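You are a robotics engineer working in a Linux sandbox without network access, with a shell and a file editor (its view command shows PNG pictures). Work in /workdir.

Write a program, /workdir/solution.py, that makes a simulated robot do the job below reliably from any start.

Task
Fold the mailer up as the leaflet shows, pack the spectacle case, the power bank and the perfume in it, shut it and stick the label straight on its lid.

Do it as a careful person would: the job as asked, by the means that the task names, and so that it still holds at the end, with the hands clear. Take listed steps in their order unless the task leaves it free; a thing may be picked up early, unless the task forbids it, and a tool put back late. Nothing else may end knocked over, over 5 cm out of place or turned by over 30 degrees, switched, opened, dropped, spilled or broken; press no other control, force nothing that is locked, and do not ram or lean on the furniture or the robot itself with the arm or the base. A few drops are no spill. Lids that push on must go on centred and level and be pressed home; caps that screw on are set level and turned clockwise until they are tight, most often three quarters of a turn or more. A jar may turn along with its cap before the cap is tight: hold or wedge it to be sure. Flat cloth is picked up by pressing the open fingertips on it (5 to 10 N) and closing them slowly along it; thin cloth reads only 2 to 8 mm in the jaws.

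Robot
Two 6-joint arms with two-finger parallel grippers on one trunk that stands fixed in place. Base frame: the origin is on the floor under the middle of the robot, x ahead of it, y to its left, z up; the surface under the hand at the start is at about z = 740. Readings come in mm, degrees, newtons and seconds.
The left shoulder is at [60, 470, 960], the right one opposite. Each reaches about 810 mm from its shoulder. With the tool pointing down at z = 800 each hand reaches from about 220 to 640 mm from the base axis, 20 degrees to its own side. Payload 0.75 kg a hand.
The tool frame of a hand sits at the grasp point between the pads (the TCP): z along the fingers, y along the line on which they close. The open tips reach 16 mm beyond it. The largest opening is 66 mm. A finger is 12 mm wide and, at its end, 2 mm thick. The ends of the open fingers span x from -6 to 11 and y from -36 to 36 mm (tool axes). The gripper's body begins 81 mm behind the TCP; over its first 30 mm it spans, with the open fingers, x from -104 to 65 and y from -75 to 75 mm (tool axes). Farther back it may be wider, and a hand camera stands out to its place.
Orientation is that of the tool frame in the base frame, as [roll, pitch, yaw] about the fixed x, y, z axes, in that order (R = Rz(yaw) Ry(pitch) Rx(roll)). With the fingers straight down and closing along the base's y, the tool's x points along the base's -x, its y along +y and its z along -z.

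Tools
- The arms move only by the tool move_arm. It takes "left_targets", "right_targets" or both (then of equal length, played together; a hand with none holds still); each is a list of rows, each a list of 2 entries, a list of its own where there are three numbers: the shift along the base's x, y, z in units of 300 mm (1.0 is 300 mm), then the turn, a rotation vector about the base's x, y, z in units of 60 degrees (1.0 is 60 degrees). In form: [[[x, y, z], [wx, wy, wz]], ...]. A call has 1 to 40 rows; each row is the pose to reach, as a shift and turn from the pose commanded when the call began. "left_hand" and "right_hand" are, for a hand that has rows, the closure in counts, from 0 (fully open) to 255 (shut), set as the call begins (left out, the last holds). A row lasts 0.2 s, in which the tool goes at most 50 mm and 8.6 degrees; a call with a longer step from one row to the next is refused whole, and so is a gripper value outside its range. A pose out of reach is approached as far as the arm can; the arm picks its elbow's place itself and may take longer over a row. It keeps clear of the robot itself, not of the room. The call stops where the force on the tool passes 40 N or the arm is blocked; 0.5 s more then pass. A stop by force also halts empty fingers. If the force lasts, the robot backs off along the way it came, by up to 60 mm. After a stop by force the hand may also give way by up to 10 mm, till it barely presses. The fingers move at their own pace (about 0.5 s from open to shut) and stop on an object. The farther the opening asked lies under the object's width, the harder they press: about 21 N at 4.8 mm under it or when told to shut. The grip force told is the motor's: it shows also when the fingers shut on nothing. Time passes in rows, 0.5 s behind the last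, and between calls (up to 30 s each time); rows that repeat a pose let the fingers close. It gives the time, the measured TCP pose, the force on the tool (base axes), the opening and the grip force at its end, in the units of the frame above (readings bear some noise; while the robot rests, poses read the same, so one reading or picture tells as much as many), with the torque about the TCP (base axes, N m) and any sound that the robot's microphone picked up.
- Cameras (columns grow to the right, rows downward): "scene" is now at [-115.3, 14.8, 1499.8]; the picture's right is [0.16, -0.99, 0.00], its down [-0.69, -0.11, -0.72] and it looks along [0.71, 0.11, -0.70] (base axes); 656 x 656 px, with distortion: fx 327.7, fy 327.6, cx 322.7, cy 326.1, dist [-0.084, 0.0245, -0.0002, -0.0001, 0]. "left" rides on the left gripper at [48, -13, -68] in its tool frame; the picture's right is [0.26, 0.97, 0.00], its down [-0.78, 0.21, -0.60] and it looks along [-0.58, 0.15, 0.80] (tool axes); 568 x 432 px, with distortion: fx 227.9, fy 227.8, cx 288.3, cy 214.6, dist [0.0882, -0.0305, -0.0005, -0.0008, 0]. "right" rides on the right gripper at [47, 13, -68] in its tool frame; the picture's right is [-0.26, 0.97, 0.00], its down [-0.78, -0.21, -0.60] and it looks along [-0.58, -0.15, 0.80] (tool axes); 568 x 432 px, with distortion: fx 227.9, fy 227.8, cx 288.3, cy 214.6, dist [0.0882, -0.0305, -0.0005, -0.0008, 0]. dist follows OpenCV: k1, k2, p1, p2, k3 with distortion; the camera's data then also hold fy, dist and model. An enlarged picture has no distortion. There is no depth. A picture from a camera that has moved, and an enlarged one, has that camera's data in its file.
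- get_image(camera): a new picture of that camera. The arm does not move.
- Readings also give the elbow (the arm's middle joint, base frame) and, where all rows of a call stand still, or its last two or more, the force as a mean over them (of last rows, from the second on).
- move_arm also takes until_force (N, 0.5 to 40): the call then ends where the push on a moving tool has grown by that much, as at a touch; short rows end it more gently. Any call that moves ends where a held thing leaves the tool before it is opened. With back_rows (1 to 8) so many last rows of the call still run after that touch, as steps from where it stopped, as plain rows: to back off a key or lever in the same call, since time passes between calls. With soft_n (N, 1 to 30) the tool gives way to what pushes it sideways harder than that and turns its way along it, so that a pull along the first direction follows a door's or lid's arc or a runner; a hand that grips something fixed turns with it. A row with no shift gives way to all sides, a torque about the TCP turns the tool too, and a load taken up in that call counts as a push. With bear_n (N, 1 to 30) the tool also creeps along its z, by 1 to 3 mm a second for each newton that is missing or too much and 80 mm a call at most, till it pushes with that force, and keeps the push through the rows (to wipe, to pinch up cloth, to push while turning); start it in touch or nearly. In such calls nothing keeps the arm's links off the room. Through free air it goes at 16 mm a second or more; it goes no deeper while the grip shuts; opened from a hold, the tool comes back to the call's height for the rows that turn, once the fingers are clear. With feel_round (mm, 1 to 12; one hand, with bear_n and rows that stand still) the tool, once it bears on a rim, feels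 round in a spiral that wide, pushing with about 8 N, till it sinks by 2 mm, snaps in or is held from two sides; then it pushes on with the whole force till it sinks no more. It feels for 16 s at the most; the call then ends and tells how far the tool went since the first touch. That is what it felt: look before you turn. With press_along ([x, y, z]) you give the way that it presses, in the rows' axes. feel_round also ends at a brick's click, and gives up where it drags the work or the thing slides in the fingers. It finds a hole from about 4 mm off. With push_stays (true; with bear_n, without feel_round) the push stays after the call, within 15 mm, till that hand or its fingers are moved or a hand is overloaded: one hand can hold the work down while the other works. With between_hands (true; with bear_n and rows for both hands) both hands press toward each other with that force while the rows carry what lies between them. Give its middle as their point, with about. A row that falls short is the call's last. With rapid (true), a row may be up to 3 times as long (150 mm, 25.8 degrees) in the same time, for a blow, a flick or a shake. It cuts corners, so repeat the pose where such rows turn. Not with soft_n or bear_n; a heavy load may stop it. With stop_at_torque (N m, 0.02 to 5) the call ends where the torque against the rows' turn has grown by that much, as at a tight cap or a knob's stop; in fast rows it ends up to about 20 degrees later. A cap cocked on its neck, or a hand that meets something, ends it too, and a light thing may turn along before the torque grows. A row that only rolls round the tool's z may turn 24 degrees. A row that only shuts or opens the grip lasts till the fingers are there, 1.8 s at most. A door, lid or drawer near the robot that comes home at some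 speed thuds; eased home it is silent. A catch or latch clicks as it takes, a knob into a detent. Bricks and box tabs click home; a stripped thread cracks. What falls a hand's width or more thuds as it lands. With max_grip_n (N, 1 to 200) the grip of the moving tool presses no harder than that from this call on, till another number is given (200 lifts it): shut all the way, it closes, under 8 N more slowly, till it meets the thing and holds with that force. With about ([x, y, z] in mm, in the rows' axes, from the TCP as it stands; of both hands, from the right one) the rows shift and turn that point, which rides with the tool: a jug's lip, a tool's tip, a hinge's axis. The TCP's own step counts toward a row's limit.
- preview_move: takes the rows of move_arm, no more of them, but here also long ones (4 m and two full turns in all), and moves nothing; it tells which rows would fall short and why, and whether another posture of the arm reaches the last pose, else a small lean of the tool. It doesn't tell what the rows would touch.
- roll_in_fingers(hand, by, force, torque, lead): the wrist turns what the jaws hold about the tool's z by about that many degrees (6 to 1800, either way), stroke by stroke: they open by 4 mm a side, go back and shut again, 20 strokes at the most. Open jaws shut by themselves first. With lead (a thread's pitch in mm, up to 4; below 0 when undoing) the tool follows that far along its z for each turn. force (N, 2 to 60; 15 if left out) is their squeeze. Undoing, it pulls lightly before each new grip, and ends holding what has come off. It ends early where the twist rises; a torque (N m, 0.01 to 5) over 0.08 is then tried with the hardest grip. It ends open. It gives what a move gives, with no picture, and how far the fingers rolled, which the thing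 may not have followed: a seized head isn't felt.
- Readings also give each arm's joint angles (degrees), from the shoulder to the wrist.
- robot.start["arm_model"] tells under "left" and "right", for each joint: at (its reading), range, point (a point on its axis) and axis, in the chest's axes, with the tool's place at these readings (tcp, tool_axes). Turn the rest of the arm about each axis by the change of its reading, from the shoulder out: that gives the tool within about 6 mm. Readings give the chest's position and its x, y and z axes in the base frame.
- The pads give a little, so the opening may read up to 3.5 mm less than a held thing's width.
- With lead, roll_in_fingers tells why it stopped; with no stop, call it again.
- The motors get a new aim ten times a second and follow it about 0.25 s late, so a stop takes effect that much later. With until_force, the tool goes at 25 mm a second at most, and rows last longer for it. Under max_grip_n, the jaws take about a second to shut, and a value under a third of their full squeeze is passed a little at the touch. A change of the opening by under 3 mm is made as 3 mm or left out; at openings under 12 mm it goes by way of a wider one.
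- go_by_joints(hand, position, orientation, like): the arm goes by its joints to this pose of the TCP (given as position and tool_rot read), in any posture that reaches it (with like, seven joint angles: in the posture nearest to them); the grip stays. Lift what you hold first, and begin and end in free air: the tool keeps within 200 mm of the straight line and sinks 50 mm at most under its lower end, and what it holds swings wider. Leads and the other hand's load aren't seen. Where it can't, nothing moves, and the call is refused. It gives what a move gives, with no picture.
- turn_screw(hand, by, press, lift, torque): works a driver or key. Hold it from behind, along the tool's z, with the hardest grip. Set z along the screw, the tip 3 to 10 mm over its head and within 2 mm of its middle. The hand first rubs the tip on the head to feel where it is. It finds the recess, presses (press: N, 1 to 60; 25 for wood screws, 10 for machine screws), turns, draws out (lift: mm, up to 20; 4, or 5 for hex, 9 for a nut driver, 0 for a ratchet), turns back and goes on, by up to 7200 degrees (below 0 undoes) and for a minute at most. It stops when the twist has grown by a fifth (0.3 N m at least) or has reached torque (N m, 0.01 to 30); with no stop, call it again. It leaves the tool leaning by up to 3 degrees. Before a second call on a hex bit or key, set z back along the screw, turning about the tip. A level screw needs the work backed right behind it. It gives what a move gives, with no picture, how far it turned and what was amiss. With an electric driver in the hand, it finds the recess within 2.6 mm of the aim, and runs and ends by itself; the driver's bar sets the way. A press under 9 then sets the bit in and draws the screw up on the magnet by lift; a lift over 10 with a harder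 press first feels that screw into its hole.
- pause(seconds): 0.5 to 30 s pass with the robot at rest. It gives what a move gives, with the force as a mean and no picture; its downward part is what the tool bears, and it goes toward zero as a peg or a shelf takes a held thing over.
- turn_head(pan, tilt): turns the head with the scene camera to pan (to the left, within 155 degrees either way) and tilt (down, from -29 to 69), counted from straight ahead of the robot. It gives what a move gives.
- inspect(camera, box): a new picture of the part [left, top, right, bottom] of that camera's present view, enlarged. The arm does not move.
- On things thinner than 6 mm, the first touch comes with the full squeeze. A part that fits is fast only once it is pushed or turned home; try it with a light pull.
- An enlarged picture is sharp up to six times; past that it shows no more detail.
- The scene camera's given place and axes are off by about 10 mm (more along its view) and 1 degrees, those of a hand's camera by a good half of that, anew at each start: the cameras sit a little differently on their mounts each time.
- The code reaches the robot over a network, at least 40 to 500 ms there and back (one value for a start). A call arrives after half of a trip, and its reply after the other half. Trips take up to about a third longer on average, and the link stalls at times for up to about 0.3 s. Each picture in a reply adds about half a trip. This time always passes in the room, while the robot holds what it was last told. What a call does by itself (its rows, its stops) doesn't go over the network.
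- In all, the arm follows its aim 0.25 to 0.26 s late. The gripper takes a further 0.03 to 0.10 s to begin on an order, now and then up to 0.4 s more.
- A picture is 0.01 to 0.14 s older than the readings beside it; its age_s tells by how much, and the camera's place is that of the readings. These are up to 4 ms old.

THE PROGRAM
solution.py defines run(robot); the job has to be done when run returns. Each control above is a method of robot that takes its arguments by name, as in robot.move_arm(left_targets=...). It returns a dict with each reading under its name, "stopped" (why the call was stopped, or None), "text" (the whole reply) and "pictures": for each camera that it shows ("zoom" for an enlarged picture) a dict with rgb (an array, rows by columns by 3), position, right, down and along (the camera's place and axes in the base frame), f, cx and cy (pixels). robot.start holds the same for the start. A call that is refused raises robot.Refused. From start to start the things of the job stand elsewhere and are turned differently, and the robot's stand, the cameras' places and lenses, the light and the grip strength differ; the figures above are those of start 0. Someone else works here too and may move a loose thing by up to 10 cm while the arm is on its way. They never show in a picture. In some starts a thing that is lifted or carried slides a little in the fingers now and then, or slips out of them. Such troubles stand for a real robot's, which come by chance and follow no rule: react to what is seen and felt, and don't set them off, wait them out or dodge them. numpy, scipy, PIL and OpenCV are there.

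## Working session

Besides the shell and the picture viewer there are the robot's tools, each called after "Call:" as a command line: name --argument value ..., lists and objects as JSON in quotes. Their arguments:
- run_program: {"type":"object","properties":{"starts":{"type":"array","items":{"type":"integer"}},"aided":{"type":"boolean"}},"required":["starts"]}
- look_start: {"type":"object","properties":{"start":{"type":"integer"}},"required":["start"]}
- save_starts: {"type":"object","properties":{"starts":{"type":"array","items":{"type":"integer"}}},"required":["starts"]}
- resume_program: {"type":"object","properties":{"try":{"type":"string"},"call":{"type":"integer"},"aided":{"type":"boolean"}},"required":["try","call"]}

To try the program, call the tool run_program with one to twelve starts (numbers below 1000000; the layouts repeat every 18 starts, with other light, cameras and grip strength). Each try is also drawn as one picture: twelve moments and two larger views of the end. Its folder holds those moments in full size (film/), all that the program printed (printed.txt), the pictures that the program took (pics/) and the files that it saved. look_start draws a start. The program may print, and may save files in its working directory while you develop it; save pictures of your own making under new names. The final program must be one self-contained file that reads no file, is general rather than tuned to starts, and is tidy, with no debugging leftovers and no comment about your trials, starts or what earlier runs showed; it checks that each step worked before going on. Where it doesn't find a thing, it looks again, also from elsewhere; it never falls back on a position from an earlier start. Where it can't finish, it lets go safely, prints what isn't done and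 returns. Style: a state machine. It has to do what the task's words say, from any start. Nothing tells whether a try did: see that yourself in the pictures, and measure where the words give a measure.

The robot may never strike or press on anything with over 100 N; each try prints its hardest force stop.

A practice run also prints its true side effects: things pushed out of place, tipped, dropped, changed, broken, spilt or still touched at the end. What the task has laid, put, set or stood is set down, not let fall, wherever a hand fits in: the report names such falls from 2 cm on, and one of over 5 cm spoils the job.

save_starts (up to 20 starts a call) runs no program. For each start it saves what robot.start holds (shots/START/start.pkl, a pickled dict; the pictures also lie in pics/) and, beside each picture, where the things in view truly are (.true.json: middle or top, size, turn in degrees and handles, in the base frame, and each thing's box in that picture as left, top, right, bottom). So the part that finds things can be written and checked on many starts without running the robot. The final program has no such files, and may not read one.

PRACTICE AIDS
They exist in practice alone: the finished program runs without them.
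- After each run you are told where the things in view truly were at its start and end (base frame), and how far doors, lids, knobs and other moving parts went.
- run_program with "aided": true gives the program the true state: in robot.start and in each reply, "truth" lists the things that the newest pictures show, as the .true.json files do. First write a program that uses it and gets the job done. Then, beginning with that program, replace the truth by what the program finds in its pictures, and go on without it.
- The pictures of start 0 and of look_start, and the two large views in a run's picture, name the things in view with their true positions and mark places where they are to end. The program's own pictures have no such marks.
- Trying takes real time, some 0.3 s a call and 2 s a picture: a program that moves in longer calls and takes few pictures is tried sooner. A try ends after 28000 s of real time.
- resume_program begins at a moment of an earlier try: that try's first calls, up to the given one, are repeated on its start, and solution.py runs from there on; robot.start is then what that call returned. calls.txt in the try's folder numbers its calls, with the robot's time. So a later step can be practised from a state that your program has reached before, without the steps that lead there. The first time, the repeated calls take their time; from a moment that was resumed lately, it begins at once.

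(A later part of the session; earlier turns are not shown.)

Call:
run_program --starts '[0,3,5,7,8,16]' --aided true

```text
start 0: the program ran to its end; ended at 362 s after 231 calls; force stops 0; side effects: none; picture: runs/071_start0/film.png
truly, at the start (base frame, mm): mailer middle [344.0, 144.0, 741.0], turned -85.0 degrees; spectacle case middle [397.0, 483.0, 753.0], turned -3.0 degrees; mailer inside top [348.0, 144.0, 743.0], turned -85.0 degrees; power bank middle [583.0, 444.0, 750.0], turned -13.0 degrees; perfume middle [444.0, 587.0, 753.0], turned 47.0 degrees; label middle [390.0, -274.0, 815.0], turned -107.0 degrees; mailer right front ear middle [266.0, 16.0, 741.0], turned to -0.0 degrees (shut 90.0, open 0.0); mailer right outer wall middle [355.0, 14.0, 741.0], turned to -0.0 degrees (shut 90.0, open 0.0); mailer right wall top middle [358.0, -20.0, 741.0], turned to 0.0 degrees (shut 90.0, open 0.0); mailer right inner wall middle [361.0, -54.0, 741.0], turned to 0.0 degrees (shut 90.0, open 0.0); mailer front wall middle [254.0, 136.0, 741.0], turned to -0.0 degrees (shut 90.0, open 0.0); mailer right back ear middle [443.0, 31.0, 741.0], turned to 0.0 degrees (shut 90.0, open 0.0); mailer back wall middle [435.0, 152.0, 741.0], turned to -0.0 degrees (shut 90.0, open 0.0); mailer left inner wall middle [328.0, 342.0, 741.0], turned to 0.0 degrees (shut 90.0, open 0.0); mailer left front ear middle [245.0, 257.0, 741.0], turned to -0.0 degrees (shut 90.0, open 0.0); mailer left wall top middle [331.0, 308.0, 741.0], turned to 0.0 degrees (shut 90.0, open 0.0)
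truly, at the end (base frame, mm): mailer middle [390.0, 13.0, 742.0], turned -86.0 degrees; spectacle case middle [397.0, 483.0, 753.0], turned -3.0 degrees; mailer inside top [394.0, 13.0, 743.0], turned -86.0 degrees; power bank middle [583.0, 444.0, 750.0], turned -13.0 degrees; perfume middle [444.0, 587.0, 753.0], turned 47.0 degrees; label middle [390.0, -275.0, 815.0], turned -107.0 degrees; label feeder middle [438.0, -289.0, 777.0], turned -107.0 degrees; mailer left inner wall middle [381.0, 158.0, 824.0], turned to 3.1 degrees (shut 90.0, open 0.0); mailer left wall top middle [381.0, 156.0, 789.0], turned to 38.8 degrees (shut 90.0, open 0.0); mailer right inner wall middle [403.0, -186.0, 744.0], turned to 0.8 degrees (shut 90.0, open 0.0); mailer left outer wall middle [383.0, 133.0, 764.0], turned to 44.7 degrees (shut 90.0, open 0.0); mailer right wall top middle [400.0, -152.0, 742.0], turned to 1.0 degrees (shut 90.0, open 0.0); mailer left front ear middle [351.0, 108.0, 772.0], turned to 85.5 degrees (shut 90.0, open 0.0); mailer left back ear middle [455.0, 116.0, 780.0], turned to 81.3 degrees (shut 90.0, open 0.0); mailer right outer wall middle [398.0, -117.0, 742.0], turned to 0.7 degrees (shut 90.0, open 0.0); mailer left lid wing middle [540.0, 133.0, 813.0], turned to 8.9 degrees (shut 90.0, open 0.0)
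truly, parts that move: mailer right front ear turns from 90 (shut) to 0 (open) degrees: -0 at the start, -78.9 to 163 on the way, 86.3 at the end; mailer right outer wall turns from 90 (shut) to 0 (open) degrees: -0 at the start, -0 to 2.5 on the way, 0.7 at the end; mailer right wall top turns from 90 (shut) to 0 (open) degrees: 0 at the start, -1 to 1 on the way, 1 at the end; mailer right inner wall turns from 90 (shut) to 0 (open) degrees: 0 at the start, -0.1 to 0.8 on the way, 0.8 at the end; mailer front wall turns from 90 (shut) to 0 (open) degrees: -0 at the start, -0 to 161.5 on the way, 89.3 at the end; mailer right back ear turns from 90 (shut) to 0 (open) degrees: 0 at the start, -2.9 to 162.9 on the way, 84.5 at the end; mailer back wall turns from 90 (shut) to 0 (open) degrees: -0 at the start, -0 to 96.8 on the way, 32.1 at the end; mailer left inner wall turns from 90 (shut) to 0 (open) degrees: 0 at the start, 0 to 16.2 on the way, 3.1 at the end
Not done: roll the left wall, raise the right flap, roll the right wall, place the mailer, pack the power bank, pack the perfume, pack the spectacle case, fold the left wing, fold the right wing, fold the tuck, shut the lid, stick the label (the right hand does not reach).

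start 3: the program ran to its end; ended at 489 s after 318 calls; force stops 0; side effects: none; picture: runs/071_start3/film.png
truly, at the start (base frame, mm): mailer middle [309.0, -7.0, 741.0], turned -96.0 degrees; spectacle case middle [217.0, 361.0, 753.0], turned -99.0 degrees; mailer inside top [313.0, -7.0, 743.0], turned -96.0 degrees; power bank middle [442.0, 404.0, 750.0], turned -12.0 degrees; perfume middle [319.0, 371.0, 753.0], turned -9.0 degrees; label middle [383.0, -374.0, 815.0], turned -81.0 degrees; mailer back wall middle [400.0, -16.0, 741.0], turned to -0.0 degrees (shut 90.0, open 0.0); mailer right back ear middle [386.0, -136.0, 741.0], turned to 0.0 degrees (shut 90.0, open 0.0); mailer right outer wall middle [296.0, -136.0, 741.0], turned to -0.0 degrees (shut 90.0, open 0.0); mailer right wall top middle [293.0, -171.0, 741.0], turned to 0.0 degrees (shut 90.0, open 0.0); mailer front wall middle [220.0, 2.0, 741.0], turned to 0.0 degrees (shut 90.0, open 0.0); mailer lid middle [488.0, -25.0, 741.0], turned to -0.0 degrees (shut 90.0, open 0.0); mailer leaflet middle [723.0, 235.0, 873.0], turned -88.0 degrees; mailer right front ear middle [209.0, -118.0, 741.0], turned to -0.0 degrees (shut 90.0, open 0.0); mailer right lid wing middle [478.0, -135.0, 741.0], turned to 0.0 degrees (shut 90.0, open 0.0); mailer right inner wall middle [290.0, -205.0, 741.0], turned to 0.0 degrees (shut 90.0, open 0.0)
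truly, at the end (base frame, mm): mailer middle [394.0, -5.0, 741.0], turned -107.0 degrees; spectacle case middle [217.0, 361.0, 753.0], turned -99.0 degrees; mailer inside top [398.0, -6.0, 743.0], turned -107.0 degrees; power bank middle [442.0, 404.0, 750.0], turned -12.0 degrees; perfume middle [319.0, 371.0, 753.0], turned -9.0 degrees; label middle [383.0, -374.0, 815.0], turned -81.0 degrees; label feeder middle [433.0, -366.0, 777.0], turned -81.0 degrees; mailer right inner wall middle [336.0, -195.0, 742.0], turned to -0.0 degrees (shut 90.0, open 0.0); mailer right lid wing middle [497.0, -151.0, 830.0], turned to 0.1 degrees (shut 90.0, open 0.0); mailer right wall top middle [346.0, -162.0, 742.0], turned to 0.3 degrees (shut 90.0, open 0.0); mailer left wall top middle [434.0, 128.0, 794.0], turned to 33.7 degrees (shut 90.0, open 0.0); mailer right back ear middle [425.0, -116.0, 781.0], turned to 83.6 degrees (shut 90.0, open 0.0); mailer left inner wall middle [426.0, 101.0, 810.0], turned to 70.3 degrees (shut 90.0, open 0.0); mailer right outer wall middle [356.0, -129.0, 742.0], turned to 0.3 degrees (shut 90.0, open 0.0); mailer left outer wall middle [428.0, 108.0, 766.0], turned to 51.2 degrees (shut 90.0, open 0.0); mailer left front ear middle [390.0, 97.0, 772.0], turned to 87.2 degrees (shut 90.0, open 0.0)
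truly, parts that move: mailer back wall turns from 90 (shut) to 0 (open) degrees: -0 at the start, -0 to 101.5 on the way, 44.5 at the end; mailer right back ear turns from 90 (shut) to 0 (open) degrees: 0 at the start, -2.1 to 160.9 on the way, 83.6 at the end; mailer right outer wall turns from 90 (shut) to 0 (open) degrees: -0 at the start, -0 to 3.4 on the way, 0.3 at the end; mailer right wall top turns from 90 (shut) to 0 (open) degrees: 0 at the start, 0 to 0.3 on the way, 0.3 at the end; mailer front wall turns from 90 (shut) to 0 (open) degrees: 0 at the start, 0 to 161.6 on the way, 89 at the end; mailer lid turns from 90 (shut) to 0 (open) degrees: -0 at the start, -0 to 19.6 on the way, 5.1 at the end; mailer right front ear turns from 90 (shut) to 0 (open) degrees: -0 at the start, -78.9 to 156.9 on the way, 85.9 at the end; mailer right lid wing turns from 90 (shut) to 0 (open) degrees: 0 at the start, 0 to 0.1 on the way, 0.1 at the end
Not done: roll the left wall, raise the right flap, roll the right wall, place the mailer, pack the power bank, pack the perfume, pack the spectacle case, fold the left wing, fold the right wing, fold the tuck, shut the lid, stick the label (the left wall's tabs do not click).

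start 5: the program ran to its end; ended at 783 s after 501 calls; force stops 0; side effects: none; picture: runs/071_start5/film.png
truly, at the start (base frame, mm): mailer middle [298.0, 5.0, 741.0], turned -68.0 degrees; spectacle case middle [339.0, 521.0, 753.0], turned 92.0 degrees; mailer inside top [302.0, 6.0, 743.0], turned -68.0 degrees; power bank middle [429.0, 335.0, 750.0], turned 102.0 degrees; perfume middle [271.0, 335.0, 753.0], turned -89.0 degrees; label middle [349.0, -355.0, 815.0], turned -51.0 degrees; mailer right outer wall middle [346.0, -116.0, 741.0], turned to -0.0 degrees (shut 90.0, open 0.0); mailer back wall middle [383.0, 38.0, 741.0], turned to -0.0 degrees (shut 90.0, open 0.0); mailer right back ear middle [426.0, -75.0, 741.0], turned to 0.0 degrees (shut 90.0, open 0.0); mailer right wall top middle [359.0, -148.0, 741.0], turned to 0.0 degrees (shut 90.0, open 0.0); mailer front wall middle [214.0, -28.0, 741.0], turned to 0.0 degrees (shut 90.0, open 0.0); mailer right front ear middle [260.0, -141.0, 741.0], turned to -0.0 degrees (shut 90.0, open 0.0); mailer right inner wall middle [372.0, -180.0, 741.0], turned to 0.0 degrees (shut 90.0, open 0.0); mailer right lid wing middle [506.0, -31.0, 741.0], turned to 0.0 degrees (shut 90.0, open 0.0); mailer lid middle [465.0, 71.0, 741.0], turned to -0.0 degrees (shut 90.0, open 0.0); mailer left back ear middle [336.0, 151.0, 741.0], turned to 0.0 degrees (shut 90.0, open 0.0)
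truly, at the end (base frame, mm): mailer middle [385.0, 16.0, 741.0], turned -95.0 degrees; spectacle case middle [373.0, 30.0, 779.0], turned 86.0 degrees; mailer inside top [389.0, 16.0, 743.0], turned -95.0 degrees; power bank middle [388.0, 42.0, 753.0], turned -4.0 degrees; perfume middle [383.0, -25.0, 756.0], turned 175.0 degrees; label middle [349.0, -355.0, 815.0], turned -51.0 degrees; label feeder middle [388.0, -324.0, 777.0], turned -51.0 degrees; mailer left lid wing middle [415.0, 100.0, 855.0], turned to 94.4 degrees (shut 90.0, open 0.0); mailer left wall top middle [392.0, 111.0, 805.0], turned to 87.6 degrees (shut 90.0, open 0.0); mailer left outer wall middle [393.0, 115.0, 773.0], turned to 89.6 degrees (shut 90.0, open 0.0); mailer left inner wall middle [392.0, 108.0, 774.0], turned to 91.8 degrees (shut 90.0, open 0.0); mailer right lid wing middle [401.0, -72.0, 855.0], turned to 91.3 degrees (shut 90.0, open 0.0); mailer right wall top middle [377.0, -79.0, 805.0], turned to 87.9 degrees (shut 90.0, open 0.0); mailer right outer wall middle [377.0, -82.0, 773.0], turned to 89.6 degrees (shut 90.0, open 0.0); mailer right inner wall middle [378.0, -75.0, 774.0], turned to 91.4 degrees (shut 90.0, open 0.0); mailer tuck flap middle [393.0, 16.0, 929.0], turned to 47.8 degrees (shut 90.0, open 0.0)
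truly, parts that move: mailer right outer wall turns from 90 (shut) to 0 (open) degrees: -0 at the start, -5.6 to 90.4 on the way, 89.6 at the end; mailer back wall turns from 90 (shut) to 0 (open) degrees: -0 at the start, -0 to 93.6 on the way, 89.5 at the end; mailer right back ear turns from 90 (shut) to 0 (open) degrees: 0 at the start, -2.5 to 161.6 on the way, 89.5 at the end; mailer right wall top turns from 90 (shut) to 0 (open) degrees: 0 at the start, -0.6 to 99 on the way, 87.9 at the end; mailer front wall turns from 90 (shut) to 0 (open) degrees: 0 at the start, 0 to 161.7 on the way, 89.5 at the end; mailer right front ear turns from 90 (shut) to 0 (open) degrees: -0 at the start, -78.9 to 160.3 on the way, 89.5 at the end; mailer right inner wall turns from 90 (shut) to 0 (open) degrees: 0 at the start, -0.2 to 110.2 on the way, 91.4 at the end; mailer right lid wing turns from 90 (shut) to 0 (open) degrees: 0 at the start, -1.3 to 172 on the way, 91.3 at the end
Not done: fold the tuck, shut the lid, stick the label (the tuck crease stands at 155 degrees).

start 7: the program ran to its end; ended at 663 s after 425 calls; force stops 0; side effects: none; picture: runs/071_start7/film.png
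truly, at the start (base frame, mm): mailer middle [281.0, 89.0, 741.0], turned -102.0 degrees; spectacle case middle [409.0, 370.0, 753.0], turned 28.0 degrees; mailer inside top [285.0, 88.0, 743.0], turned -102.0 degrees; power bank middle [546.0, 279.0, 750.0], turned -176.0 degrees; perfume middle [550.0, 370.0, 753.0], turned -109.0 degrees; label middle [240.0, -293.0, 815.0], turned -127.0 degrees; mailer left inner wall middle [323.0, 283.0, 741.0], turned to 0.0 degrees (shut 90.0, open 0.0); mailer left wall top middle [315.0, 250.0, 741.0], turned to 0.0 degrees (shut 90.0, open 0.0); mailer right outer wall middle [253.0, -38.0, 741.0], turned to -0.0 degrees (shut 90.0, open 0.0); mailer right back ear middle [343.0, -49.0, 741.0], turned to 0.0 degrees (shut 90.0, open 0.0); mailer right wall top middle [246.0, -73.0, 741.0], turned to 0.0 degrees (shut 90.0, open 0.0); mailer left outer wall middle [308.0, 216.0, 741.0], turned to -0.0 degrees (shut 90.0, open 0.0); mailer right inner wall middle [239.0, -106.0, 741.0], turned to 0.0 degrees (shut 90.0, open 0.0); mailer left front ear middle [219.0, 226.0, 741.0], turned to -0.0 degrees (shut 90.0, open 0.0); mailer back wall middle [369.0, 70.0, 741.0], turned to -0.0 degrees (shut 90.0, open 0.0); mailer left back ear middle [393.0, 188.0, 741.0], turned to 0.0 degrees (shut 90.0, open 0.0)
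truly, at the end (base frame, mm): mailer middle [389.0, 24.0, 741.0], turned -93.0 degrees; spectacle case middle [409.0, 370.0, 753.0], turned 28.0 degrees; mailer inside top [393.0, 23.0, 743.0], turned -93.0 degrees; power bank middle [392.0, 54.0, 753.0], turned 178.0 degrees; perfume middle [550.0, 370.0, 753.0], turned -109.0 degrees; label middle [240.0, -293.0, 815.0], turned -127.0 degrees; label feeder middle [280.0, -323.0, 777.0], turned -127.0 degrees; mailer left lid wing middle [439.0, 131.0, 861.0], turned to 8.7 degrees (shut 90.0, open 0.0); mailer left wall top middle [394.0, 119.0, 805.0], turned to 80.2 degrees (shut 90.0, open 0.0); mailer right lid wing middle [431.0, -89.0, 861.0], turned to -1.0 degrees (shut 90.0, open 0.0); mailer left outer wall middle [394.0, 122.0, 773.0], turned to 89.6 degrees (shut 90.0, open 0.0); mailer left inner wall middle [394.0, 115.0, 775.0], turned to 99.1 degrees (shut 90.0, open 0.0); mailer left back ear middle [427.0, 117.0, 772.0], turned to 89.5 degrees (shut 90.0, open 0.0); mailer right wall top middle [384.0, -71.0, 805.0], turned to 81.3 degrees (shut 90.0, open 0.0); mailer right outer wall middle [384.0, -75.0, 773.0], turned to 89.6 degrees (shut 90.0, open 0.0); mailer right inner wall middle [384.0, -68.0, 775.0], turned to 97.9 degrees (shut 90.0, open 0.0)
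truly, parts that move: mailer left inner wall turns from 90 (shut) to 0 (open) degrees: 0 at the start, 0 to 113.9 on the way, 99.1 at the end; mailer left wall top turns from 90 (shut) to 0 (open) degrees: 0 at the start, 0 to 92.3 on the way, 80.2 at the end; mailer right outer wall turns from 90 (shut) to 0 (open) degrees: -0 at the start, -1.8 to 90.4 on the way, 89.6 at the end; mailer right back ear turns from 90 (shut) to 0 (open) degrees: 0 at the start, -2.4 to 157.8 on the way, 89.5 at the end; mailer right wall top turns from 90 (shut) to 0 (open) degrees: 0 at the start, 0 to 99.1 on the way, 81.3 at the end; mailer left outer wall turns from 90 (shut) to 0 (open) degrees: -0 at the start, -0.1 to 90.4 on the way, 89.6 at the end; mailer right inner wall turns from 90 (shut) to 0 (open) degrees: 0 at the start, 0 to 102.6 on the way, 97.9 at the end; mailer left front ear turns from 90 (shut) to 0 (open) degrees: -0 at the start, -78.8 to 158.7 on the way, 89.5 at the end
Not done: pack the perfume, pack the spectacle case, fold the left wing, fold the right wing, fold the tuck, shut the lid, stick the label (the perfume is not in sight).

start 8: the program ran to its end; ended at 732 s after 405 calls; force stops 0; side effects: none; picture: runs/071_start8/film.png
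truly, at the start (base frame, mm): mailer middle [331.0, 29.0, 741.0], turned -85.0 degrees; spectacle case middle [365.0, 404.0, 753.0], turned -94.0 degrees; mailer inside top [335.0, 29.0, 743.0], turned -85.0 degrees; power bank middle [522.0, 293.0, 750.0], turned -154.0 degrees; perfume middle [411.0, 292.0, 753.0], turned -17.0 degrees; label middle [397.0, -391.0, 815.0], turned -86.0 degrees; mailer left inner wall middle [315.0, 227.0, 741.0], turned to 0.0 degrees (shut 90.0, open 0.0); mailer right front ear middle [251.0, -99.0, 741.0], turned to -0.0 degrees (shut 90.0, open 0.0); mailer right outer wall middle [341.0, -101.0, 741.0], turned to -0.0 degrees (shut 90.0, open 0.0); mailer left wall top middle [318.0, 193.0, 741.0], turned to 0.0 degrees (shut 90.0, open 0.0); mailer front wall middle [241.0, 21.0, 741.0], turned to 0.0 degrees (shut 90.0, open 0.0); mailer left back ear middle [410.0, 156.0, 741.0], turned to 0.0 degrees (shut 90.0, open 0.0); mailer right wall top middle [343.0, -136.0, 741.0], turned to 0.0 degrees (shut 90.0, open 0.0); mailer left lid wing middle [501.0, 153.0, 741.0], turned to 0.0 degrees (shut 90.0, open 0.0); mailer right inner wall middle [346.0, -170.0, 741.0], turned to 0.0 degrees (shut 90.0, open 0.0); mailer left outer wall middle [320.0, 158.0, 741.0], turned to -0.0 degrees (shut 90.0, open 0.0)
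truly, at the end (base frame, mm): mailer middle [388.0, 21.0, 741.0], turned -95.0 degrees; spectacle case middle [365.0, 404.0, 753.0], turned -94.0 degrees; mailer inside top [392.0, 21.0, 743.0], turned -95.0 degrees; power bank middle [531.0, 376.0, 750.0], turned -153.0 degrees; perfume middle [410.0, 292.0, 753.0], turned -17.0 degrees; label middle [397.0, -391.0, 815.0], turned -86.0 degrees; label feeder middle [447.0, -388.0, 777.0], turned -86.0 degrees; mailer left lid wing middle [440.0, 127.0, 860.0], turned to 8.2 degrees (shut 90.0, open 0.0); mailer left wall top middle [396.0, 116.0, 805.0], turned to 82.1 degrees (shut 90.0, open 0.0); mailer right lid wing middle [426.0, -93.0, 861.0], turned to -1.3 degrees (shut 90.0, open 0.0); mailer left outer wall middle [396.0, 120.0, 773.0], turned to 89.6 degrees (shut 90.0, open 0.0); mailer left inner wall middle [395.0, 112.0, 774.0], turned to 97.2 degrees (shut 90.0, open 0.0); mailer left back ear middle [429.0, 113.0, 772.0], turned to 89.5 degrees (shut 90.0, open 0.0); mailer right wall top middle [380.0, -74.0, 805.0], turned to 79.8 degrees (shut 90.0, open 0.0); mailer right outer wall middle [380.0, -77.0, 773.0], turned to 89.6 degrees (shut 90.0, open 0.0); mailer right inner wall middle [380.0, -70.0, 775.0], turned to 99.4 degrees (shut 90.0, open 0.0)
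truly, parts that move: mailer left inner wall turns from 90 (shut) to 0 (open) degrees: 0 at the start, 0 to 111.1 on the way, 97.2 at the end; mailer right front ear turns from 90 (shut) to 0 (open) degrees: -0 at the start, -78.9 to 162.2 on the way, 89.5 at the end; mailer right outer wall turns from 90 (shut) to 0 (open) degrees: -0 at the start, -4.1 to 90.4 on the way, 89.6 at the end; mailer left wall top turns from 90 (shut) to 0 (open) degrees: 0 at the start, 0 to 99.1 on the way, 82.1 at the end; mailer front wall turns from 90 (shut) to 0 (open) degrees: 0 at the start, 0 to 161.7 on the way, 90.1 at the end; mailer left back ear turns from 90 (shut) to 0 (open) degrees: 0 at the start, -2.2 to 161 on the way, 89.5 at the end; mailer right wall top turns from 90 (shut) to 0 (open) degrees: 0 at the start, -0.3 to 99.2 on the way, 79.8 at the end; mailer left lid wing turns from 90 (shut) to 0 (open) degrees: 0 at the start, 0 to 29.7 on the way, 8.2 at the end
Not done: pack the power bank, pack the perfume, pack the spectacle case, fold the left wing, fold the right wing, fold the tuck, shut the lid, stick the label (the power bank is not in sight).

start 16: the program ran to its end; ended at 645 s after 360 calls; force stops 0; side effects: none; picture: runs/071_start16/film.png
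truly, at the start (base frame, mm): mailer middle [349.0, 13.0, 741.0], turned -66.0 degrees; spectacle case middle [306.0, 339.0, 753.0], turned 79.0 degrees; mailer inside top [353.0, 15.0, 743.0], turned -66.0 degrees; power bank middle [329.0, 466.0, 750.0], turned -4.0 degrees; perfume middle [436.0, 431.0, 753.0], turned 30.0 degrees; label middle [488.0, -305.0, 815.0], turned -113.0 degrees; mailer right outer wall middle [402.0, -106.0, 741.0], turned to -0.0 degrees (shut 90.0, open 0.0); mailer front wall middle [267.0, -23.0, 741.0], turned to 0.0 degrees (shut 90.0, open 0.0); mailer right front ear middle [316.0, -134.0, 741.0], turned to -0.0 degrees (shut 90.0, open 0.0); mailer right wall top middle [416.0, -138.0, 741.0], turned to 0.0 degrees (shut 90.0, open 0.0); mailer back wall middle [432.0, 50.0, 741.0], turned to -0.0 degrees (shut 90.0, open 0.0); mailer right back ear middle [480.0, -62.0, 741.0], turned to 0.0 degrees (shut 90.0, open 0.0); mailer right inner wall middle [429.0, -169.0, 741.0], turned to 0.0 degrees (shut 90.0, open 0.0); mailer left outer wall middle [297.0, 132.0, 741.0], turned to -0.0 degrees (shut 90.0, open 0.0); mailer left front ear middle [219.0, 88.0, 741.0], turned to -0.0 degrees (shut 90.0, open 0.0); mailer left back ear middle [382.0, 160.0, 741.0], turned to 0.0 degrees (shut 90.0, open 0.0)
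truly, at the end (base frame, mm): mailer middle [402.0, 129.0, 741.0], turned -84.0 degrees; spectacle case middle [306.0, 339.0, 753.0], turned 79.0 degrees; mailer inside top [406.0, 129.0, 743.0], turned -84.0 degrees; power bank middle [329.0, 466.0, 750.0], turned -4.0 degrees; perfume middle [436.0, 431.0, 753.0], turned 30.0 degrees; label middle [488.0, -305.0, 815.0], turned -113.0 degrees; mailer left lid wing middle [421.0, 241.0, 853.0], turned to 10.9 degrees (shut 90.0, open 0.0); mailer left wall top middle [391.0, 223.0, 805.0], turned to 82.5 degrees (shut 90.0, open 0.0); mailer left outer wall middle [391.0, 227.0, 773.0], turned to 89.6 degrees (shut 90.0, open 0.0); mailer left inner wall middle [392.0, 219.0, 774.0], turned to 96.8 degrees (shut 90.0, open 0.0); mailer left front ear middle [359.0, 220.0, 772.0], turned to 89.5 degrees (shut 90.0, open 0.0); mailer left back ear middle [426.0, 227.0, 773.0], turned to 89.5 degrees (shut 90.0, open 0.0); mailer tuck flap middle [396.0, 128.0, 930.0], turned to -0.6 degrees (shut 90.0, open 0.0); mailer lid middle [437.0, 132.0, 855.0], turned to 32.1 degrees (shut 90.0, open 0.0); label feeder middle [534.0, -324.0, 777.0], turned -113.0 degrees; mailer front wall middle [343.0, 122.0, 773.0], turned to 89.6 degrees (shut 90.0, open 0.0)
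truly, parts that move: mailer right outer wall turns from 90 (shut) to 0 (open) degrees: -0 at the start, -0 to 81.5 on the way, 49.7 at the end; mailer front wall turns from 90 (shut) to 0 (open) degrees: 0 at the start, 0 to 161.5 on the way, 89.6 at the end; mailer right front ear turns from 90 (shut) to 0 (open) degrees: -0 at the start, -78.9 to 159.8 on the way, 88.1 at the end; mailer right wall top turns from 90 (shut) to 0 (open) degrees: 0 at the start, -19.2 to 5.4 on the way, -3.6 at the end; mailer back wall turns from 90 (shut) to 0 (open) degrees: -0 at the start, -0 to 86 on the way, 85.2 at the end; mailer right back ear turns from 90 (shut) to 0 (open) degrees: 0 at the start, -1.3 to 160 on the way, 86.3 at the end; mailer right inner wall turns from 90 (shut) to 0 (open) degrees: 0 at the start, -11.3 to 4.8 on the way, 1.2 at the end; mailer left outer wall turns from 90 (shut) to 0 (open) degrees: -0 at the start, -0 to 90.4 on the way, 89.6 at the end
```

```bash
cd /workdir/dev; cat > s.sh <<'E'
#!/bin/bash
# s.sh RUN : troubles per start
for d in /workdir/runs/$1_*; do echo "# $(basename $d) $(tail -1 $d/out.txt)"; grep -n "TROUBLE\|Traceback\|Error\|STOP" $d/out.txt | grep -v "left the tool" | cut -c1-${2:-150}; done
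E
cat > w.sh <<'E'
#!/bin/bash
# w.sh RUN START from to
sed -n "$3,$4p" /workdir/runs/$1_start$2/out.txt | grep -v "## checkpoint" | cut -c1-${5:-230}
E
chmod +x *.sh; ./s.sh 071; grep -h "   see" ../runs/071_start7/out.txt | cut -c1-150
```

```text
# 071_start0 real 722 robot 362.4 calls 231
64:TROUBLE roll the left wall: the right hand does not reach
69:TROUBLE roll the left wall: the right hand does not reach
# 071_start16 real 1184 robot 643.4 calls 360
12:TROUBLE lift the lid: the lid has fallen back flat
97:   STOP 348 stopped in row 7 (right hand): the arm was blocked; the commanded pose is now the measured one
98:TROUBLE raise the right flap: stopped in row 7 (right hand): the arm was blocked; the commanded pose is now the measured one
102:TROUBLE the mailer does not look as it should
# 071_start3 real 965 robot 488.9 calls 318
81:TROUBLE roll the left wall: the left wall's tabs do not click
103:TROUBLE roll the left wall: the left wall's tabs do not click
# 071_start5 real 1453 robot 783.0 calls 501
163:TROUBLE fold the tuck: the tuck crease stands at 210 degrees
170:TROUBLE fold the tuck: the tuck crease stands at 155 degrees
# 071_start7 real 1251 robot 662.8 calls 425
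12:TROUBLE lift the lid: the lid has fallen back flat
130:TROUBLE pack the perfume: the perfume is not where it was
136:TROUBLE pack the perfume: the perfume is not in sight
# 071_start8 real 1349 robot 731.5 calls 405
12:TROUBLE lift the lid: the lid has fallen back flat
44:TROUBLE raise the front wall: the front crease stands at 115 degrees
132:TROUBLE pack the power bank: the power bank is not where it was
138:TROUBLE pack the power bank: the power bank is not in sight
   see 20 [310.8   1.4  17.2] [-0.2 -1.6  0. ] 0.006 lid=-0/-0? tilt 0
   see 22 [308.7  -3.6  19.5] [-0.3 -1.6  0.4] 0.005 lid=0/1 tilt 0
   see 24 [309.   -4.1  19.6] [ 0.  -2.1  0.1] 0.006 lid=0/1? tilt 0
   see 26 [307.5  -8.5  21.3] [-0.5 -1.5  0.5] 0.004 lid=10/10 tilt 0
   see 29 [305.5  -9.7  22. ] [-0.5  0.3  0.2] 0.017 back=47/43? tilt 0
   see 30 [407.    4.8   1.4] [-2.  -0.2 -0.1] 0.009 back=39/43? tilt 0
   see 32 [407.7   6.4   1.4] [-1.3  0.4 -0.1] 0.010 front=5/6 back=39/38 tilt 0
   see 34 [407.7   6.4   1.2] [-1.3  0.4  0.2] 0.009 front=13/14 back=39/38 tilt 0
   see 37 [409.9   6.8  -0.3] [-1.1 -0.2  0. ] 0.007 front=91/91? left front ear=-39/-41 right front ear=-40/-41 back=41/38? tilt 0
   see 39 [408.2   6.9  -0.3] [-1.8 -1.1  0.2] 0.007 right front ear=91/87 back=39/38 tilt 0
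   see 42 [409.2   8.9   0.6] [-1.8 -1.1  0.1] 0.007 right back ear=82/83 back=34/32 tilt 0
   see 44 [406.6   9.7   1.5] [-1.4 -0.3  0.3] 0.007 left front ear=89/87 back=35/32 tilt 0
   see 47 [408.3   7.6   0.2] [-1.7 -0.4  0.2] 0.007 left back ear=82/83 back=35/32? tilt 0
   see 48 [389.1  -3.9 -15.5] [-0.9  1.1  0. ] 0.003 back=35/32 tilt 0
   see 52 [389.9  -3.3 -15.6] [-2.1  0.7  0.1] 0.005 left outer=46/46 left top=42/43 back=35/32? tilt 0
   see 64 [391.6 129.6  16. ] [-2.4 -0.4  0.2] 0.011 back=84/85 lid=15/13 tilt 0
   see 68 [391.6 134.   15.2] [-2.4 -1.   0.2] 0.011 right outer=46/90? right top=40/82? tilt 0
   see 69 [390.7  81.   15.4] [-2.3  0.   0.4] 0.002 right outer=46/90? right top=39/82? tilt 0
   see 78 [387.4  24.9  -2.6] [-1.6  0.9  0.3] 0.002 left outer=90/90 right outer=89/90 lid=12/13? tilt 0
   seek power bank 0.9 [540.7 273.9 740. ] 6
   see 85 [387.4  24.8  -2.6] [-1.6  0.8  0.3] 0.004 lid=13/13? tilt 0
   seek perfume 0.7 [549.1 363.4 740. ] 60
   see 89 [387.5  24.7  -2.6] [-1.5  0.7  0.3] 0.002 lid=13/13? tilt 0
   seek perfume 0.3 [539.7 334.2 740. ] 24
```

```bash
cd /workdir/dev; ./w.sh 071 0 52 66; echo; ./w.sh 071 3 56 82 200; echo; ./w.sh 071 16 8 22 200;  ./w.sh 071 16 84 102 200; echo; ./w.sh 071 8 36 56 200
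```

```text
   under 35 l [ 84.8 147.2  11. ] F [-3.6  4.6  0.6] g 66.0 bw=34 fw=90 lbe=-2 lfe=85 llw=9 lid=5? rbe=85? rfe=86 [420.  19.  -1.] t 0
   over 36 l [75.6 61.1 27.6] F [-1.8  0.6  1.4] g 65.6 bw=30 fw=90 lbe=158 lfe=85 llw=9 lid=5 rbe=85 rfe=86 [421.  17.  -2.] t 0
   see 37 [415.3  24.   -1.9] [-5.7  7.   0.1] 0.001 left back ear=80/81 back=32/32? tilt 0
## 10 raise the left flap 324.5 bw=32? fw=90 lbe=81 lfe=85 llw=9? lid=5? rbe=85 rfe=86
   see 38 [380.6  18.    3. ] [-5.4  7.   0.4] 0.001 back=33/33 tilt 0
   under 39 l [ -7.4 215.4  11.4] F [ 1.2  0.7 -2.1] g 65.8 bw=34? fw=90 lbe=81 lfe=85 llw=9? lid=5? rbe=84 rfe=86 row=1 rwt=-1 [394.  12.   3.] t 16
   down 40 l [ -6.7 214.8  12.5] F [ 0.   0.2 -1.6] g 65.8 bw=34? fw=90 lbe=81 lfe=85 liw=3 llw=9? low=7 lwt=4 lid=5? rbe=84 rfe=86 row=2 rwt=1 [390.  12.   4.] t 0
   curled 41 l [-7.2 60.5 66.2] F [-2.4  3.8  6.7] g 65.4 bw=32 fw=90 lbe=96 lfe=90 liw=16 llw=9? low=90 lwt=80 lid=5? rbe=84? rfe=86 row=2 rwt=1 [390.  12.   4.] t 0
   see 42 [385.   19.4   3.8] [-5.   6.4  0.1] 0.003 left outer=45/45 left top=40/39 back=32/32? tilt 0
## 11 roll the left wall 354.8 bw=32? fw=89 lbe=81 lfe=86 liw=3 llw=9? low=45 lwt=39 lid=5? rbe=84 rfe=86 row=1 rwt=1
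TROUBLE roll the left wall: the right hand does not reach
   trouble 43 l [-11.6 134.8 172.1] F [ 1.1 -2.  -1.3] g 65.6 bw=32? fw=89 lbe=81 lfe=86 liw=3 llw=9? low=45 lwt=39 lid=5? rbe=84 rfe=86 row=1 rwt=1 [390.  13.   4.] t 0
   see 44 [384.9  19.3   3.8] [-5.1  6.3  0.3] 0.003 back=32/32? left outer=45/45 left top=41/39 tilt 0

## 10 raise the left flap 332.6 bw=34? fw=90 lbe=82 lfe=87 llw=9? lid=5? rbe=83 rfe=86
   see 42 [390.9  -2.9 -15. ] [-1.1  1.1 -0.3] 0.008 back=37/37 tilt 0
   under 43 l [ -9.4 216.   10.3] F [-0.   0.4 -2.8] g 65.7 bw=37? fw=88 lbe=82 lfe=87 llw=9? lid=5? rbe=83 rfe=86 row=1 [398.  -2. -15.] t 18
   down 44 l [ -9.  216.3  11. ] F [ 2.2 -1.  -2.7] g 65.7 bw=37? fw=91 lbe=82 lfe=87 liw=3 llw=9? low=7 lwt=4 lid=5? rbe=83 rfe=86 row=1 [394.  -7. -16.] t 0
   curled 45 l [-7.4 61.8 66.3] F [-2.9  2.8  6.6] g 65.2 bw=34 fw=90 lbe=95 lfe=91 liw=44 llw=9? low=90 lwt=60 lid=5? rbe=83? rfe=86 row=1 [394.  -7. -16.] t 0
   see 46 [393.4  -3.2 -15.3] [-1.6  0.8  0.1] 0.007 left outer=45/45 left top=43/28 back=35/35? tilt 0
## 11 roll the left wall 362.6 bw=35? fw=90 lbe=82 lfe=87 liw=19 llw=9? low=45 lwt=28 lid=5? rbe=83 rfe=86
   pinched 47 r [45.2 95.2 33.5] F [-2.2  4.4  1.9] g 2.1 bw=35 fw=90 lbe=82? lfe=87? liw=19 llw=9? low=45? lwt=28 lid=5? rbe=90 rfe=86 [395.  -4. -16.] t 0
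   drawn 48 r [32.3 95.5 22.9] F [ 4.4 -4.5  6.2] g 2.1 bw=62 fw=90 lbe=82? lfe=87? liw=19 llw=9? low=45? lwt=28 lid=5? rbe=89 rfe=86 [395.  -4. -16.] t 0
   r112 49 l [ -8.7 110.8 101.1] F [-3.4  0.9  1.7] g 65.5 bw=62 fw=90? lbe=82 lfe=88 liw=19 llw=9? low=66 lwt=30 lid=5? rbe=89 rfe=86 [394.  -4. -16.] t 0
   drawn 50 r [25.3 96.6 13.3] F [-0.   1.9 24.1] g 2.1 bw=62? fw=90? lbe=84 lfe=88 liw=19 llw=9 low=66 lwt=30 lid=5? rbe=90 rfe=86 [394.  -4. -16.] t 0
   r60 51 l [-12.   78.7  97.3] F [-3.7  1.6  2.5] g 65.7 bw=62? fw=90? lbe=88 lfe=89 liw=23 llw=9 low=81 lwt=37 lid=5? rbe=90 rfe=86 [394.  -4. -16.] t 0
   r60 52 l [-12.1  60.6  83.3] F [-1.9  2.1  3.1] g 65.7 bw=62? fw=90? lbe=90 lfe=90 liw=30 llw=9 low=90 lwt=48 lid=5? rbe=90 rfe=86 [394.  -4. -16.] t 0
   roll 53 l [-9.2 80.8 53.8] F [ 1.9 -1.   0.4] g 50.9 bw=62? fw=90 lbe=94 lfe=90 liw=40 llw=9? low=90 lwt=65 lid=5? rbe=90 rfe=86 [394.  -4. -16.] t 0
   roll 54 l [-9.6 79.3 40. ] F [-1.9  1.6  3.2] g 43.3 bw=62? fw=90 lbe=92 lfe=90 liw=61 llw=9? low=89 lwt=70 lid=5? rbe=90 rfe=86 [394.  -4. -16.] t 0
   roll 55 l [-9.9 84.9 29.5] F [-2.2  1.5  3.9] g 29.6 bw=62? fw=90 lbe=90 lfe=90 liw=90 llw=9? low=89 lwt=64 lid=5? rbe=90 rfe=86 [394.  -4. -16.] t 0
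   roll 56 l [-9.1 90.4 26.3] F [-4.8  3.5 10.1] g 19.2 bw=62? fw=90 lbe=89 lfe=90 liw=105 llw=9? low=89 lwt=63 lid=5? rbe=90 rfe=86 [394.  -4. -16.] t 0
   squeezed 57 l [-10.2  94.   24.2] F [ 4.6 -3.9 -3.1] g 8.4 bw=81 fw=90? lbe=90 lfe=90 liw=118 llw=9? low=90 lwt=61 lid=5? rbe=90 rfe=86 [393.  -4. -16.] t 0
   lean8 l [-10.2  93.   24.1] F [ 6.  -6.1 -5.5] g 10.6
   lean0 l [-10.4  94.4  24.7] F [-5.3  2.2  0.3] g 8.2
   lean-9 l [-9.1 94.3 27.7] F [-7.3  7.1  5.6] g 9.5
   lean11 l [-9.6 92.  24.8] F [ 6.4 -7.  -6.1] g 12.9
   lean0 l [-9.7 94.4 24.9] F [-3.7  3.   0.3] g 8.2
   lean-12 l [-8.8 95.5 28.5] F [-8.9  8.8  7.4] g 12.2
TROUBLE roll the left wall: the left wall's tabs do not click
   trouble 58 l [-8.8 95.5 28.5] F [-8.9  8.8  7.4] g 12.2 bw=82? fw=90 lbe=90 lfe=90 liw=119 llw=9? low=90 lwt=60 lid=5? rbe=90 rfe=86 row=1 [394.  -4. -16.] t 1

   pry 3.1/7.2 3.1/5.2 3.0/-0.1 3.0/-0.0 3.1/-1.2 3.4/-1.8 4.1/-1.7 8.7/-2.2 13.7/-3.2 17.1/-3.6 21.0/-3.5 25.9/-3.7 33.4/-39.3
   pried 20 l [180.9  89.4  33.4] F [ 1.7 -5.6 -2. ] g 66.0  [315.  -7.  23.] t 0
   lid l [235.7 114.4  26.3] F [-3.2  3.   1.4] g 66.0
   see 21 [317.7  -7.3  23.4] [3.7 0.7 0.1] 0.004 lid=0/0 tilt 0
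TROUBLE lift the lid: the lid has fallen back flat
   trouble 22 l [210.8 100.4  33.9] F [-3.1  3.1  1.4] g 66.0  [314.  -8.  23.] t 0
   see 23 [317.8  -7.2  23.4] [ 3.8  0.8 -0. ] 0.004 lid=0/0? tilt 0
## 3 lift the lid 175.5 
   pry 3.2/7.2 3.2/1.5 3.1/0.6 3.1/-1.3 3.0/-1.5 3.1/-1.9 3.1/-2.7 5.2/-2.8 9.9/-3.2 14.3/-3.8 18.6/-4.3 23.4/-4.7 27.0/-4.9 33.7/-5.0 38.6/-5.1 43.7/-5.9 49.1/-5.9 55.3/-5.7 61.8/-5.3 68.0/-5.2
   pried 24 l [191.1 110.5  68. ] F [ 8.3 -1.5 -0.8] g 66.0 llw=6 lid=39 [313. -15.  26.] t 0
   lid l [227.4 114.2  54.8] F [-2.7  3.3  0.7] g 66.0
   see 25 [316.4 -14.7  26.3] [3.4 0.3 0.3] 0.003 lid=12/13 tilt 0
## 4 raise the back wall 226.3 llw=1 lid=13
   roll 61 l [-5. 90. 30.] F [-5.3  5.4  6.4] g 29.5 bw=49? fw=90? lbe=90 lfe=90 liw=58 llw=11 low=90 lwt=99 lid=44? rbe=89 rfe=88 [394. -10. -17.] t 0
   roll 62 l [ 0.1 91.3 33.8] F [-7.6  6.8 16.8] g 22.1 bw=49? fw=90? lbe=89 lfe=90 liw=64 llw=11 low=89 lwt=98 lid=44? rbe=89 rfe=88 row=1 [397. -10. -19.] t 1
   squeezed 63 l [-0.7 90.8 33.5] F [ 5.4 -4.8  1.4] g 20.8 bw=49? fw=90? lbe=89 lfe=90 liw=66 llw=11 low=89 lwt=96 lid=44? rbe=89 rfe=88 row=1 [397. -10. -19.] t 1
   lean8 l [-2.2 93.2 31.4] F [ 5.8 -3.9 -0.6] g 14.5
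   lean0 l [-1.5 95.1 32.4] F [-4.9  4.2  7.5] g 11.7
   TEXT 325 heard: click, click
   lean-9 l [ 8.1 95.7 42. ] F [-5.2  6.8 15. ] g 12.8
## 13 raise the right flap 593.3 bw=49? fw=90 lbe=90 lfe=90 liw=100 llw=11 low=90 lwt=80 lid=44? rbe=86 rfe=88 rlw=-1
   see 64 [386.  112.7  10.4] [ 3.  -1.3  0.6] 0.000 back=84/85 lid=26/24 tilt 0
   under 65 r [ -9.4 213.   10.5] F [-0.8 -0.5 -1.7] g 65.8 bw=85? fw=90? lbe=90 lfe=90 liw=100 llw=11 low=90 lwt=80 lid=25? rbe=86 rfe=88? rlw=-1? [379. 109.   6.] t 7
   down 66 r [ -8.3 213.8  11.5] F [ 0.4 -0.3 -1.6] g 65.8 bw=85? fw=90? lbe=90 lfe=90 liw=99 llw=11 low=90 lwt=81 lid=25? rbe=86 rfe=88? riw=5 rlw=-1? row=9 rwt=5 [383. 107.   7.] t 0
   curled 67 r [ 29.  104.6  60.7] F [-4.2 18.5  4. ] g 66.0 bw=85? fw=90? lbe=90 lfe=90 liw=98 llw=11? low=90 lwt=82 lid=25? rbe=88 rfe=88? riw=-11 rlw=-2 row=82 rwt=-19 [397. 118.  13.] t 0
   STOP 348 stopped in row 7 (right hand): the arm was blocked; the commanded pose is now the measured one
TROUBLE raise the right flap: stopped in row 7 (right hand): the arm was blocked; the commanded pose is now the measured one
   trouble 68 l [ 2.4 97.5 31.1] F [-1.   0.2  0. ] g 9.2 bw=85? fw=90? lbe=90 lfe=90 liw=98 llw=11? low=90 lwt=83 lid=25? rbe=86 rfe=88 riw=1 rlw=-2? row=55 rwt=-4 [394. 117.  12.] t 0
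   see 69 [404.3 127.6   6.4] [ 2.3 -1.4 -0.1] 0.195 right outer=41/50? right top=-8/-4? tilt 0
   see 70 [404.5 128.2   6.3] [ 2.5 -0.8 -0.2] 0.197 right outer=38/50? right top=-3/-4? tilt 0
TROUBLE the mailer does not look as it should

   level 2.5 [-127.1   22.3    5. ]
   under 33 l [-119.7   20.     5.3] F [-3.5  3.8  1.9] g 66.0 bw=33 fw=8 lbe=-2? llw=12? lid=16 rlw=-1 [411.   7.  -2.] t 0
   swept 34 l [-24.8  22.4  32.1] F [-4.   1.   6.2] g 66.0 bw=34 fw=132 lbe=-1 llw=12? lid=16? rlw=-1 [420.   8.  -6.] t 0
   pressed l [-20.   22.3  26.1] F [-5.1  4.9 19.7] g 65.5
   pressed l [-17.4  21.9  22.7] F [-8.1  8.4 26.7] g 65.5
   pressed l [-14.9  22.   17.1] F [-3.5  2.6 24.8] g 65.0
   pressed l [-14.7  22.   16.6] F [-5.6  5.7 30.4] g 65.0
   see 35 [422.5  12.1  -5.5] [2.5 4.1 0.6] 0.011 front=115/92? left front ear=-57/-40 right front ear=-53/-40 back=34/34? tilt 0
TROUBLE raise the front wall: the front crease stands at 115 degrees
   trouble 36 l [-57.7 283.1 159.1] F [ 2.5 -0.6 -1.5] g 66.0 bw=34? fw=92? lbe=-1? lfe=-40 llw=12? lid=16? rfe=-40 rlw=-1? [420.   8.  -6.] t 0
   see 37 [422.5  12.1  -5.5] [2.5 4.1 0.6] 0.012 front=115/92? back=34/34? tilt 0
## 7 lift the front wall 363.3 bw=34? fw=92? lbe=-1? lfe=-40 llw=12? lid=16? rfe=-40 rlw=-1?
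## 8 raise the front wall 364.7 bw=34? fw=92? lbe=-1? lfe=-40 llw=12? lid=16? rfe=-40 rlw=-1?
   level 5.0 [-121.    22.7    9.7]
   under 38 l [-118.    18.6    8.4] F [-1.3  2.2  1.6] g 66.0 bw=35 fw=82 lbe=-1? lfe=-39 llw=12? lid=16 rfe=-40 rlw=-1 [421.  10.  -6.] t 0
   swept 39 l [-23.7  24.4  30.7] F [-3.6  3.5  3.1] g 66.0 bw=35 fw=144 lbe=-1 lfe=-39 llw=12? lid=16? rfe=-40 rlw=-1 [421.  10.  -6.] t 0
   pressed l [-19.9  24.4  20.4] F [-0.   3.6 13. ] g 65.0
   pressed l [-18.6  24.   18.5] F [-7.3  9.3 25.7] g 65.5
   pressed l [-18.5  24.1  18.3] F [-9.8 10.2 33.1] g 65.5
```

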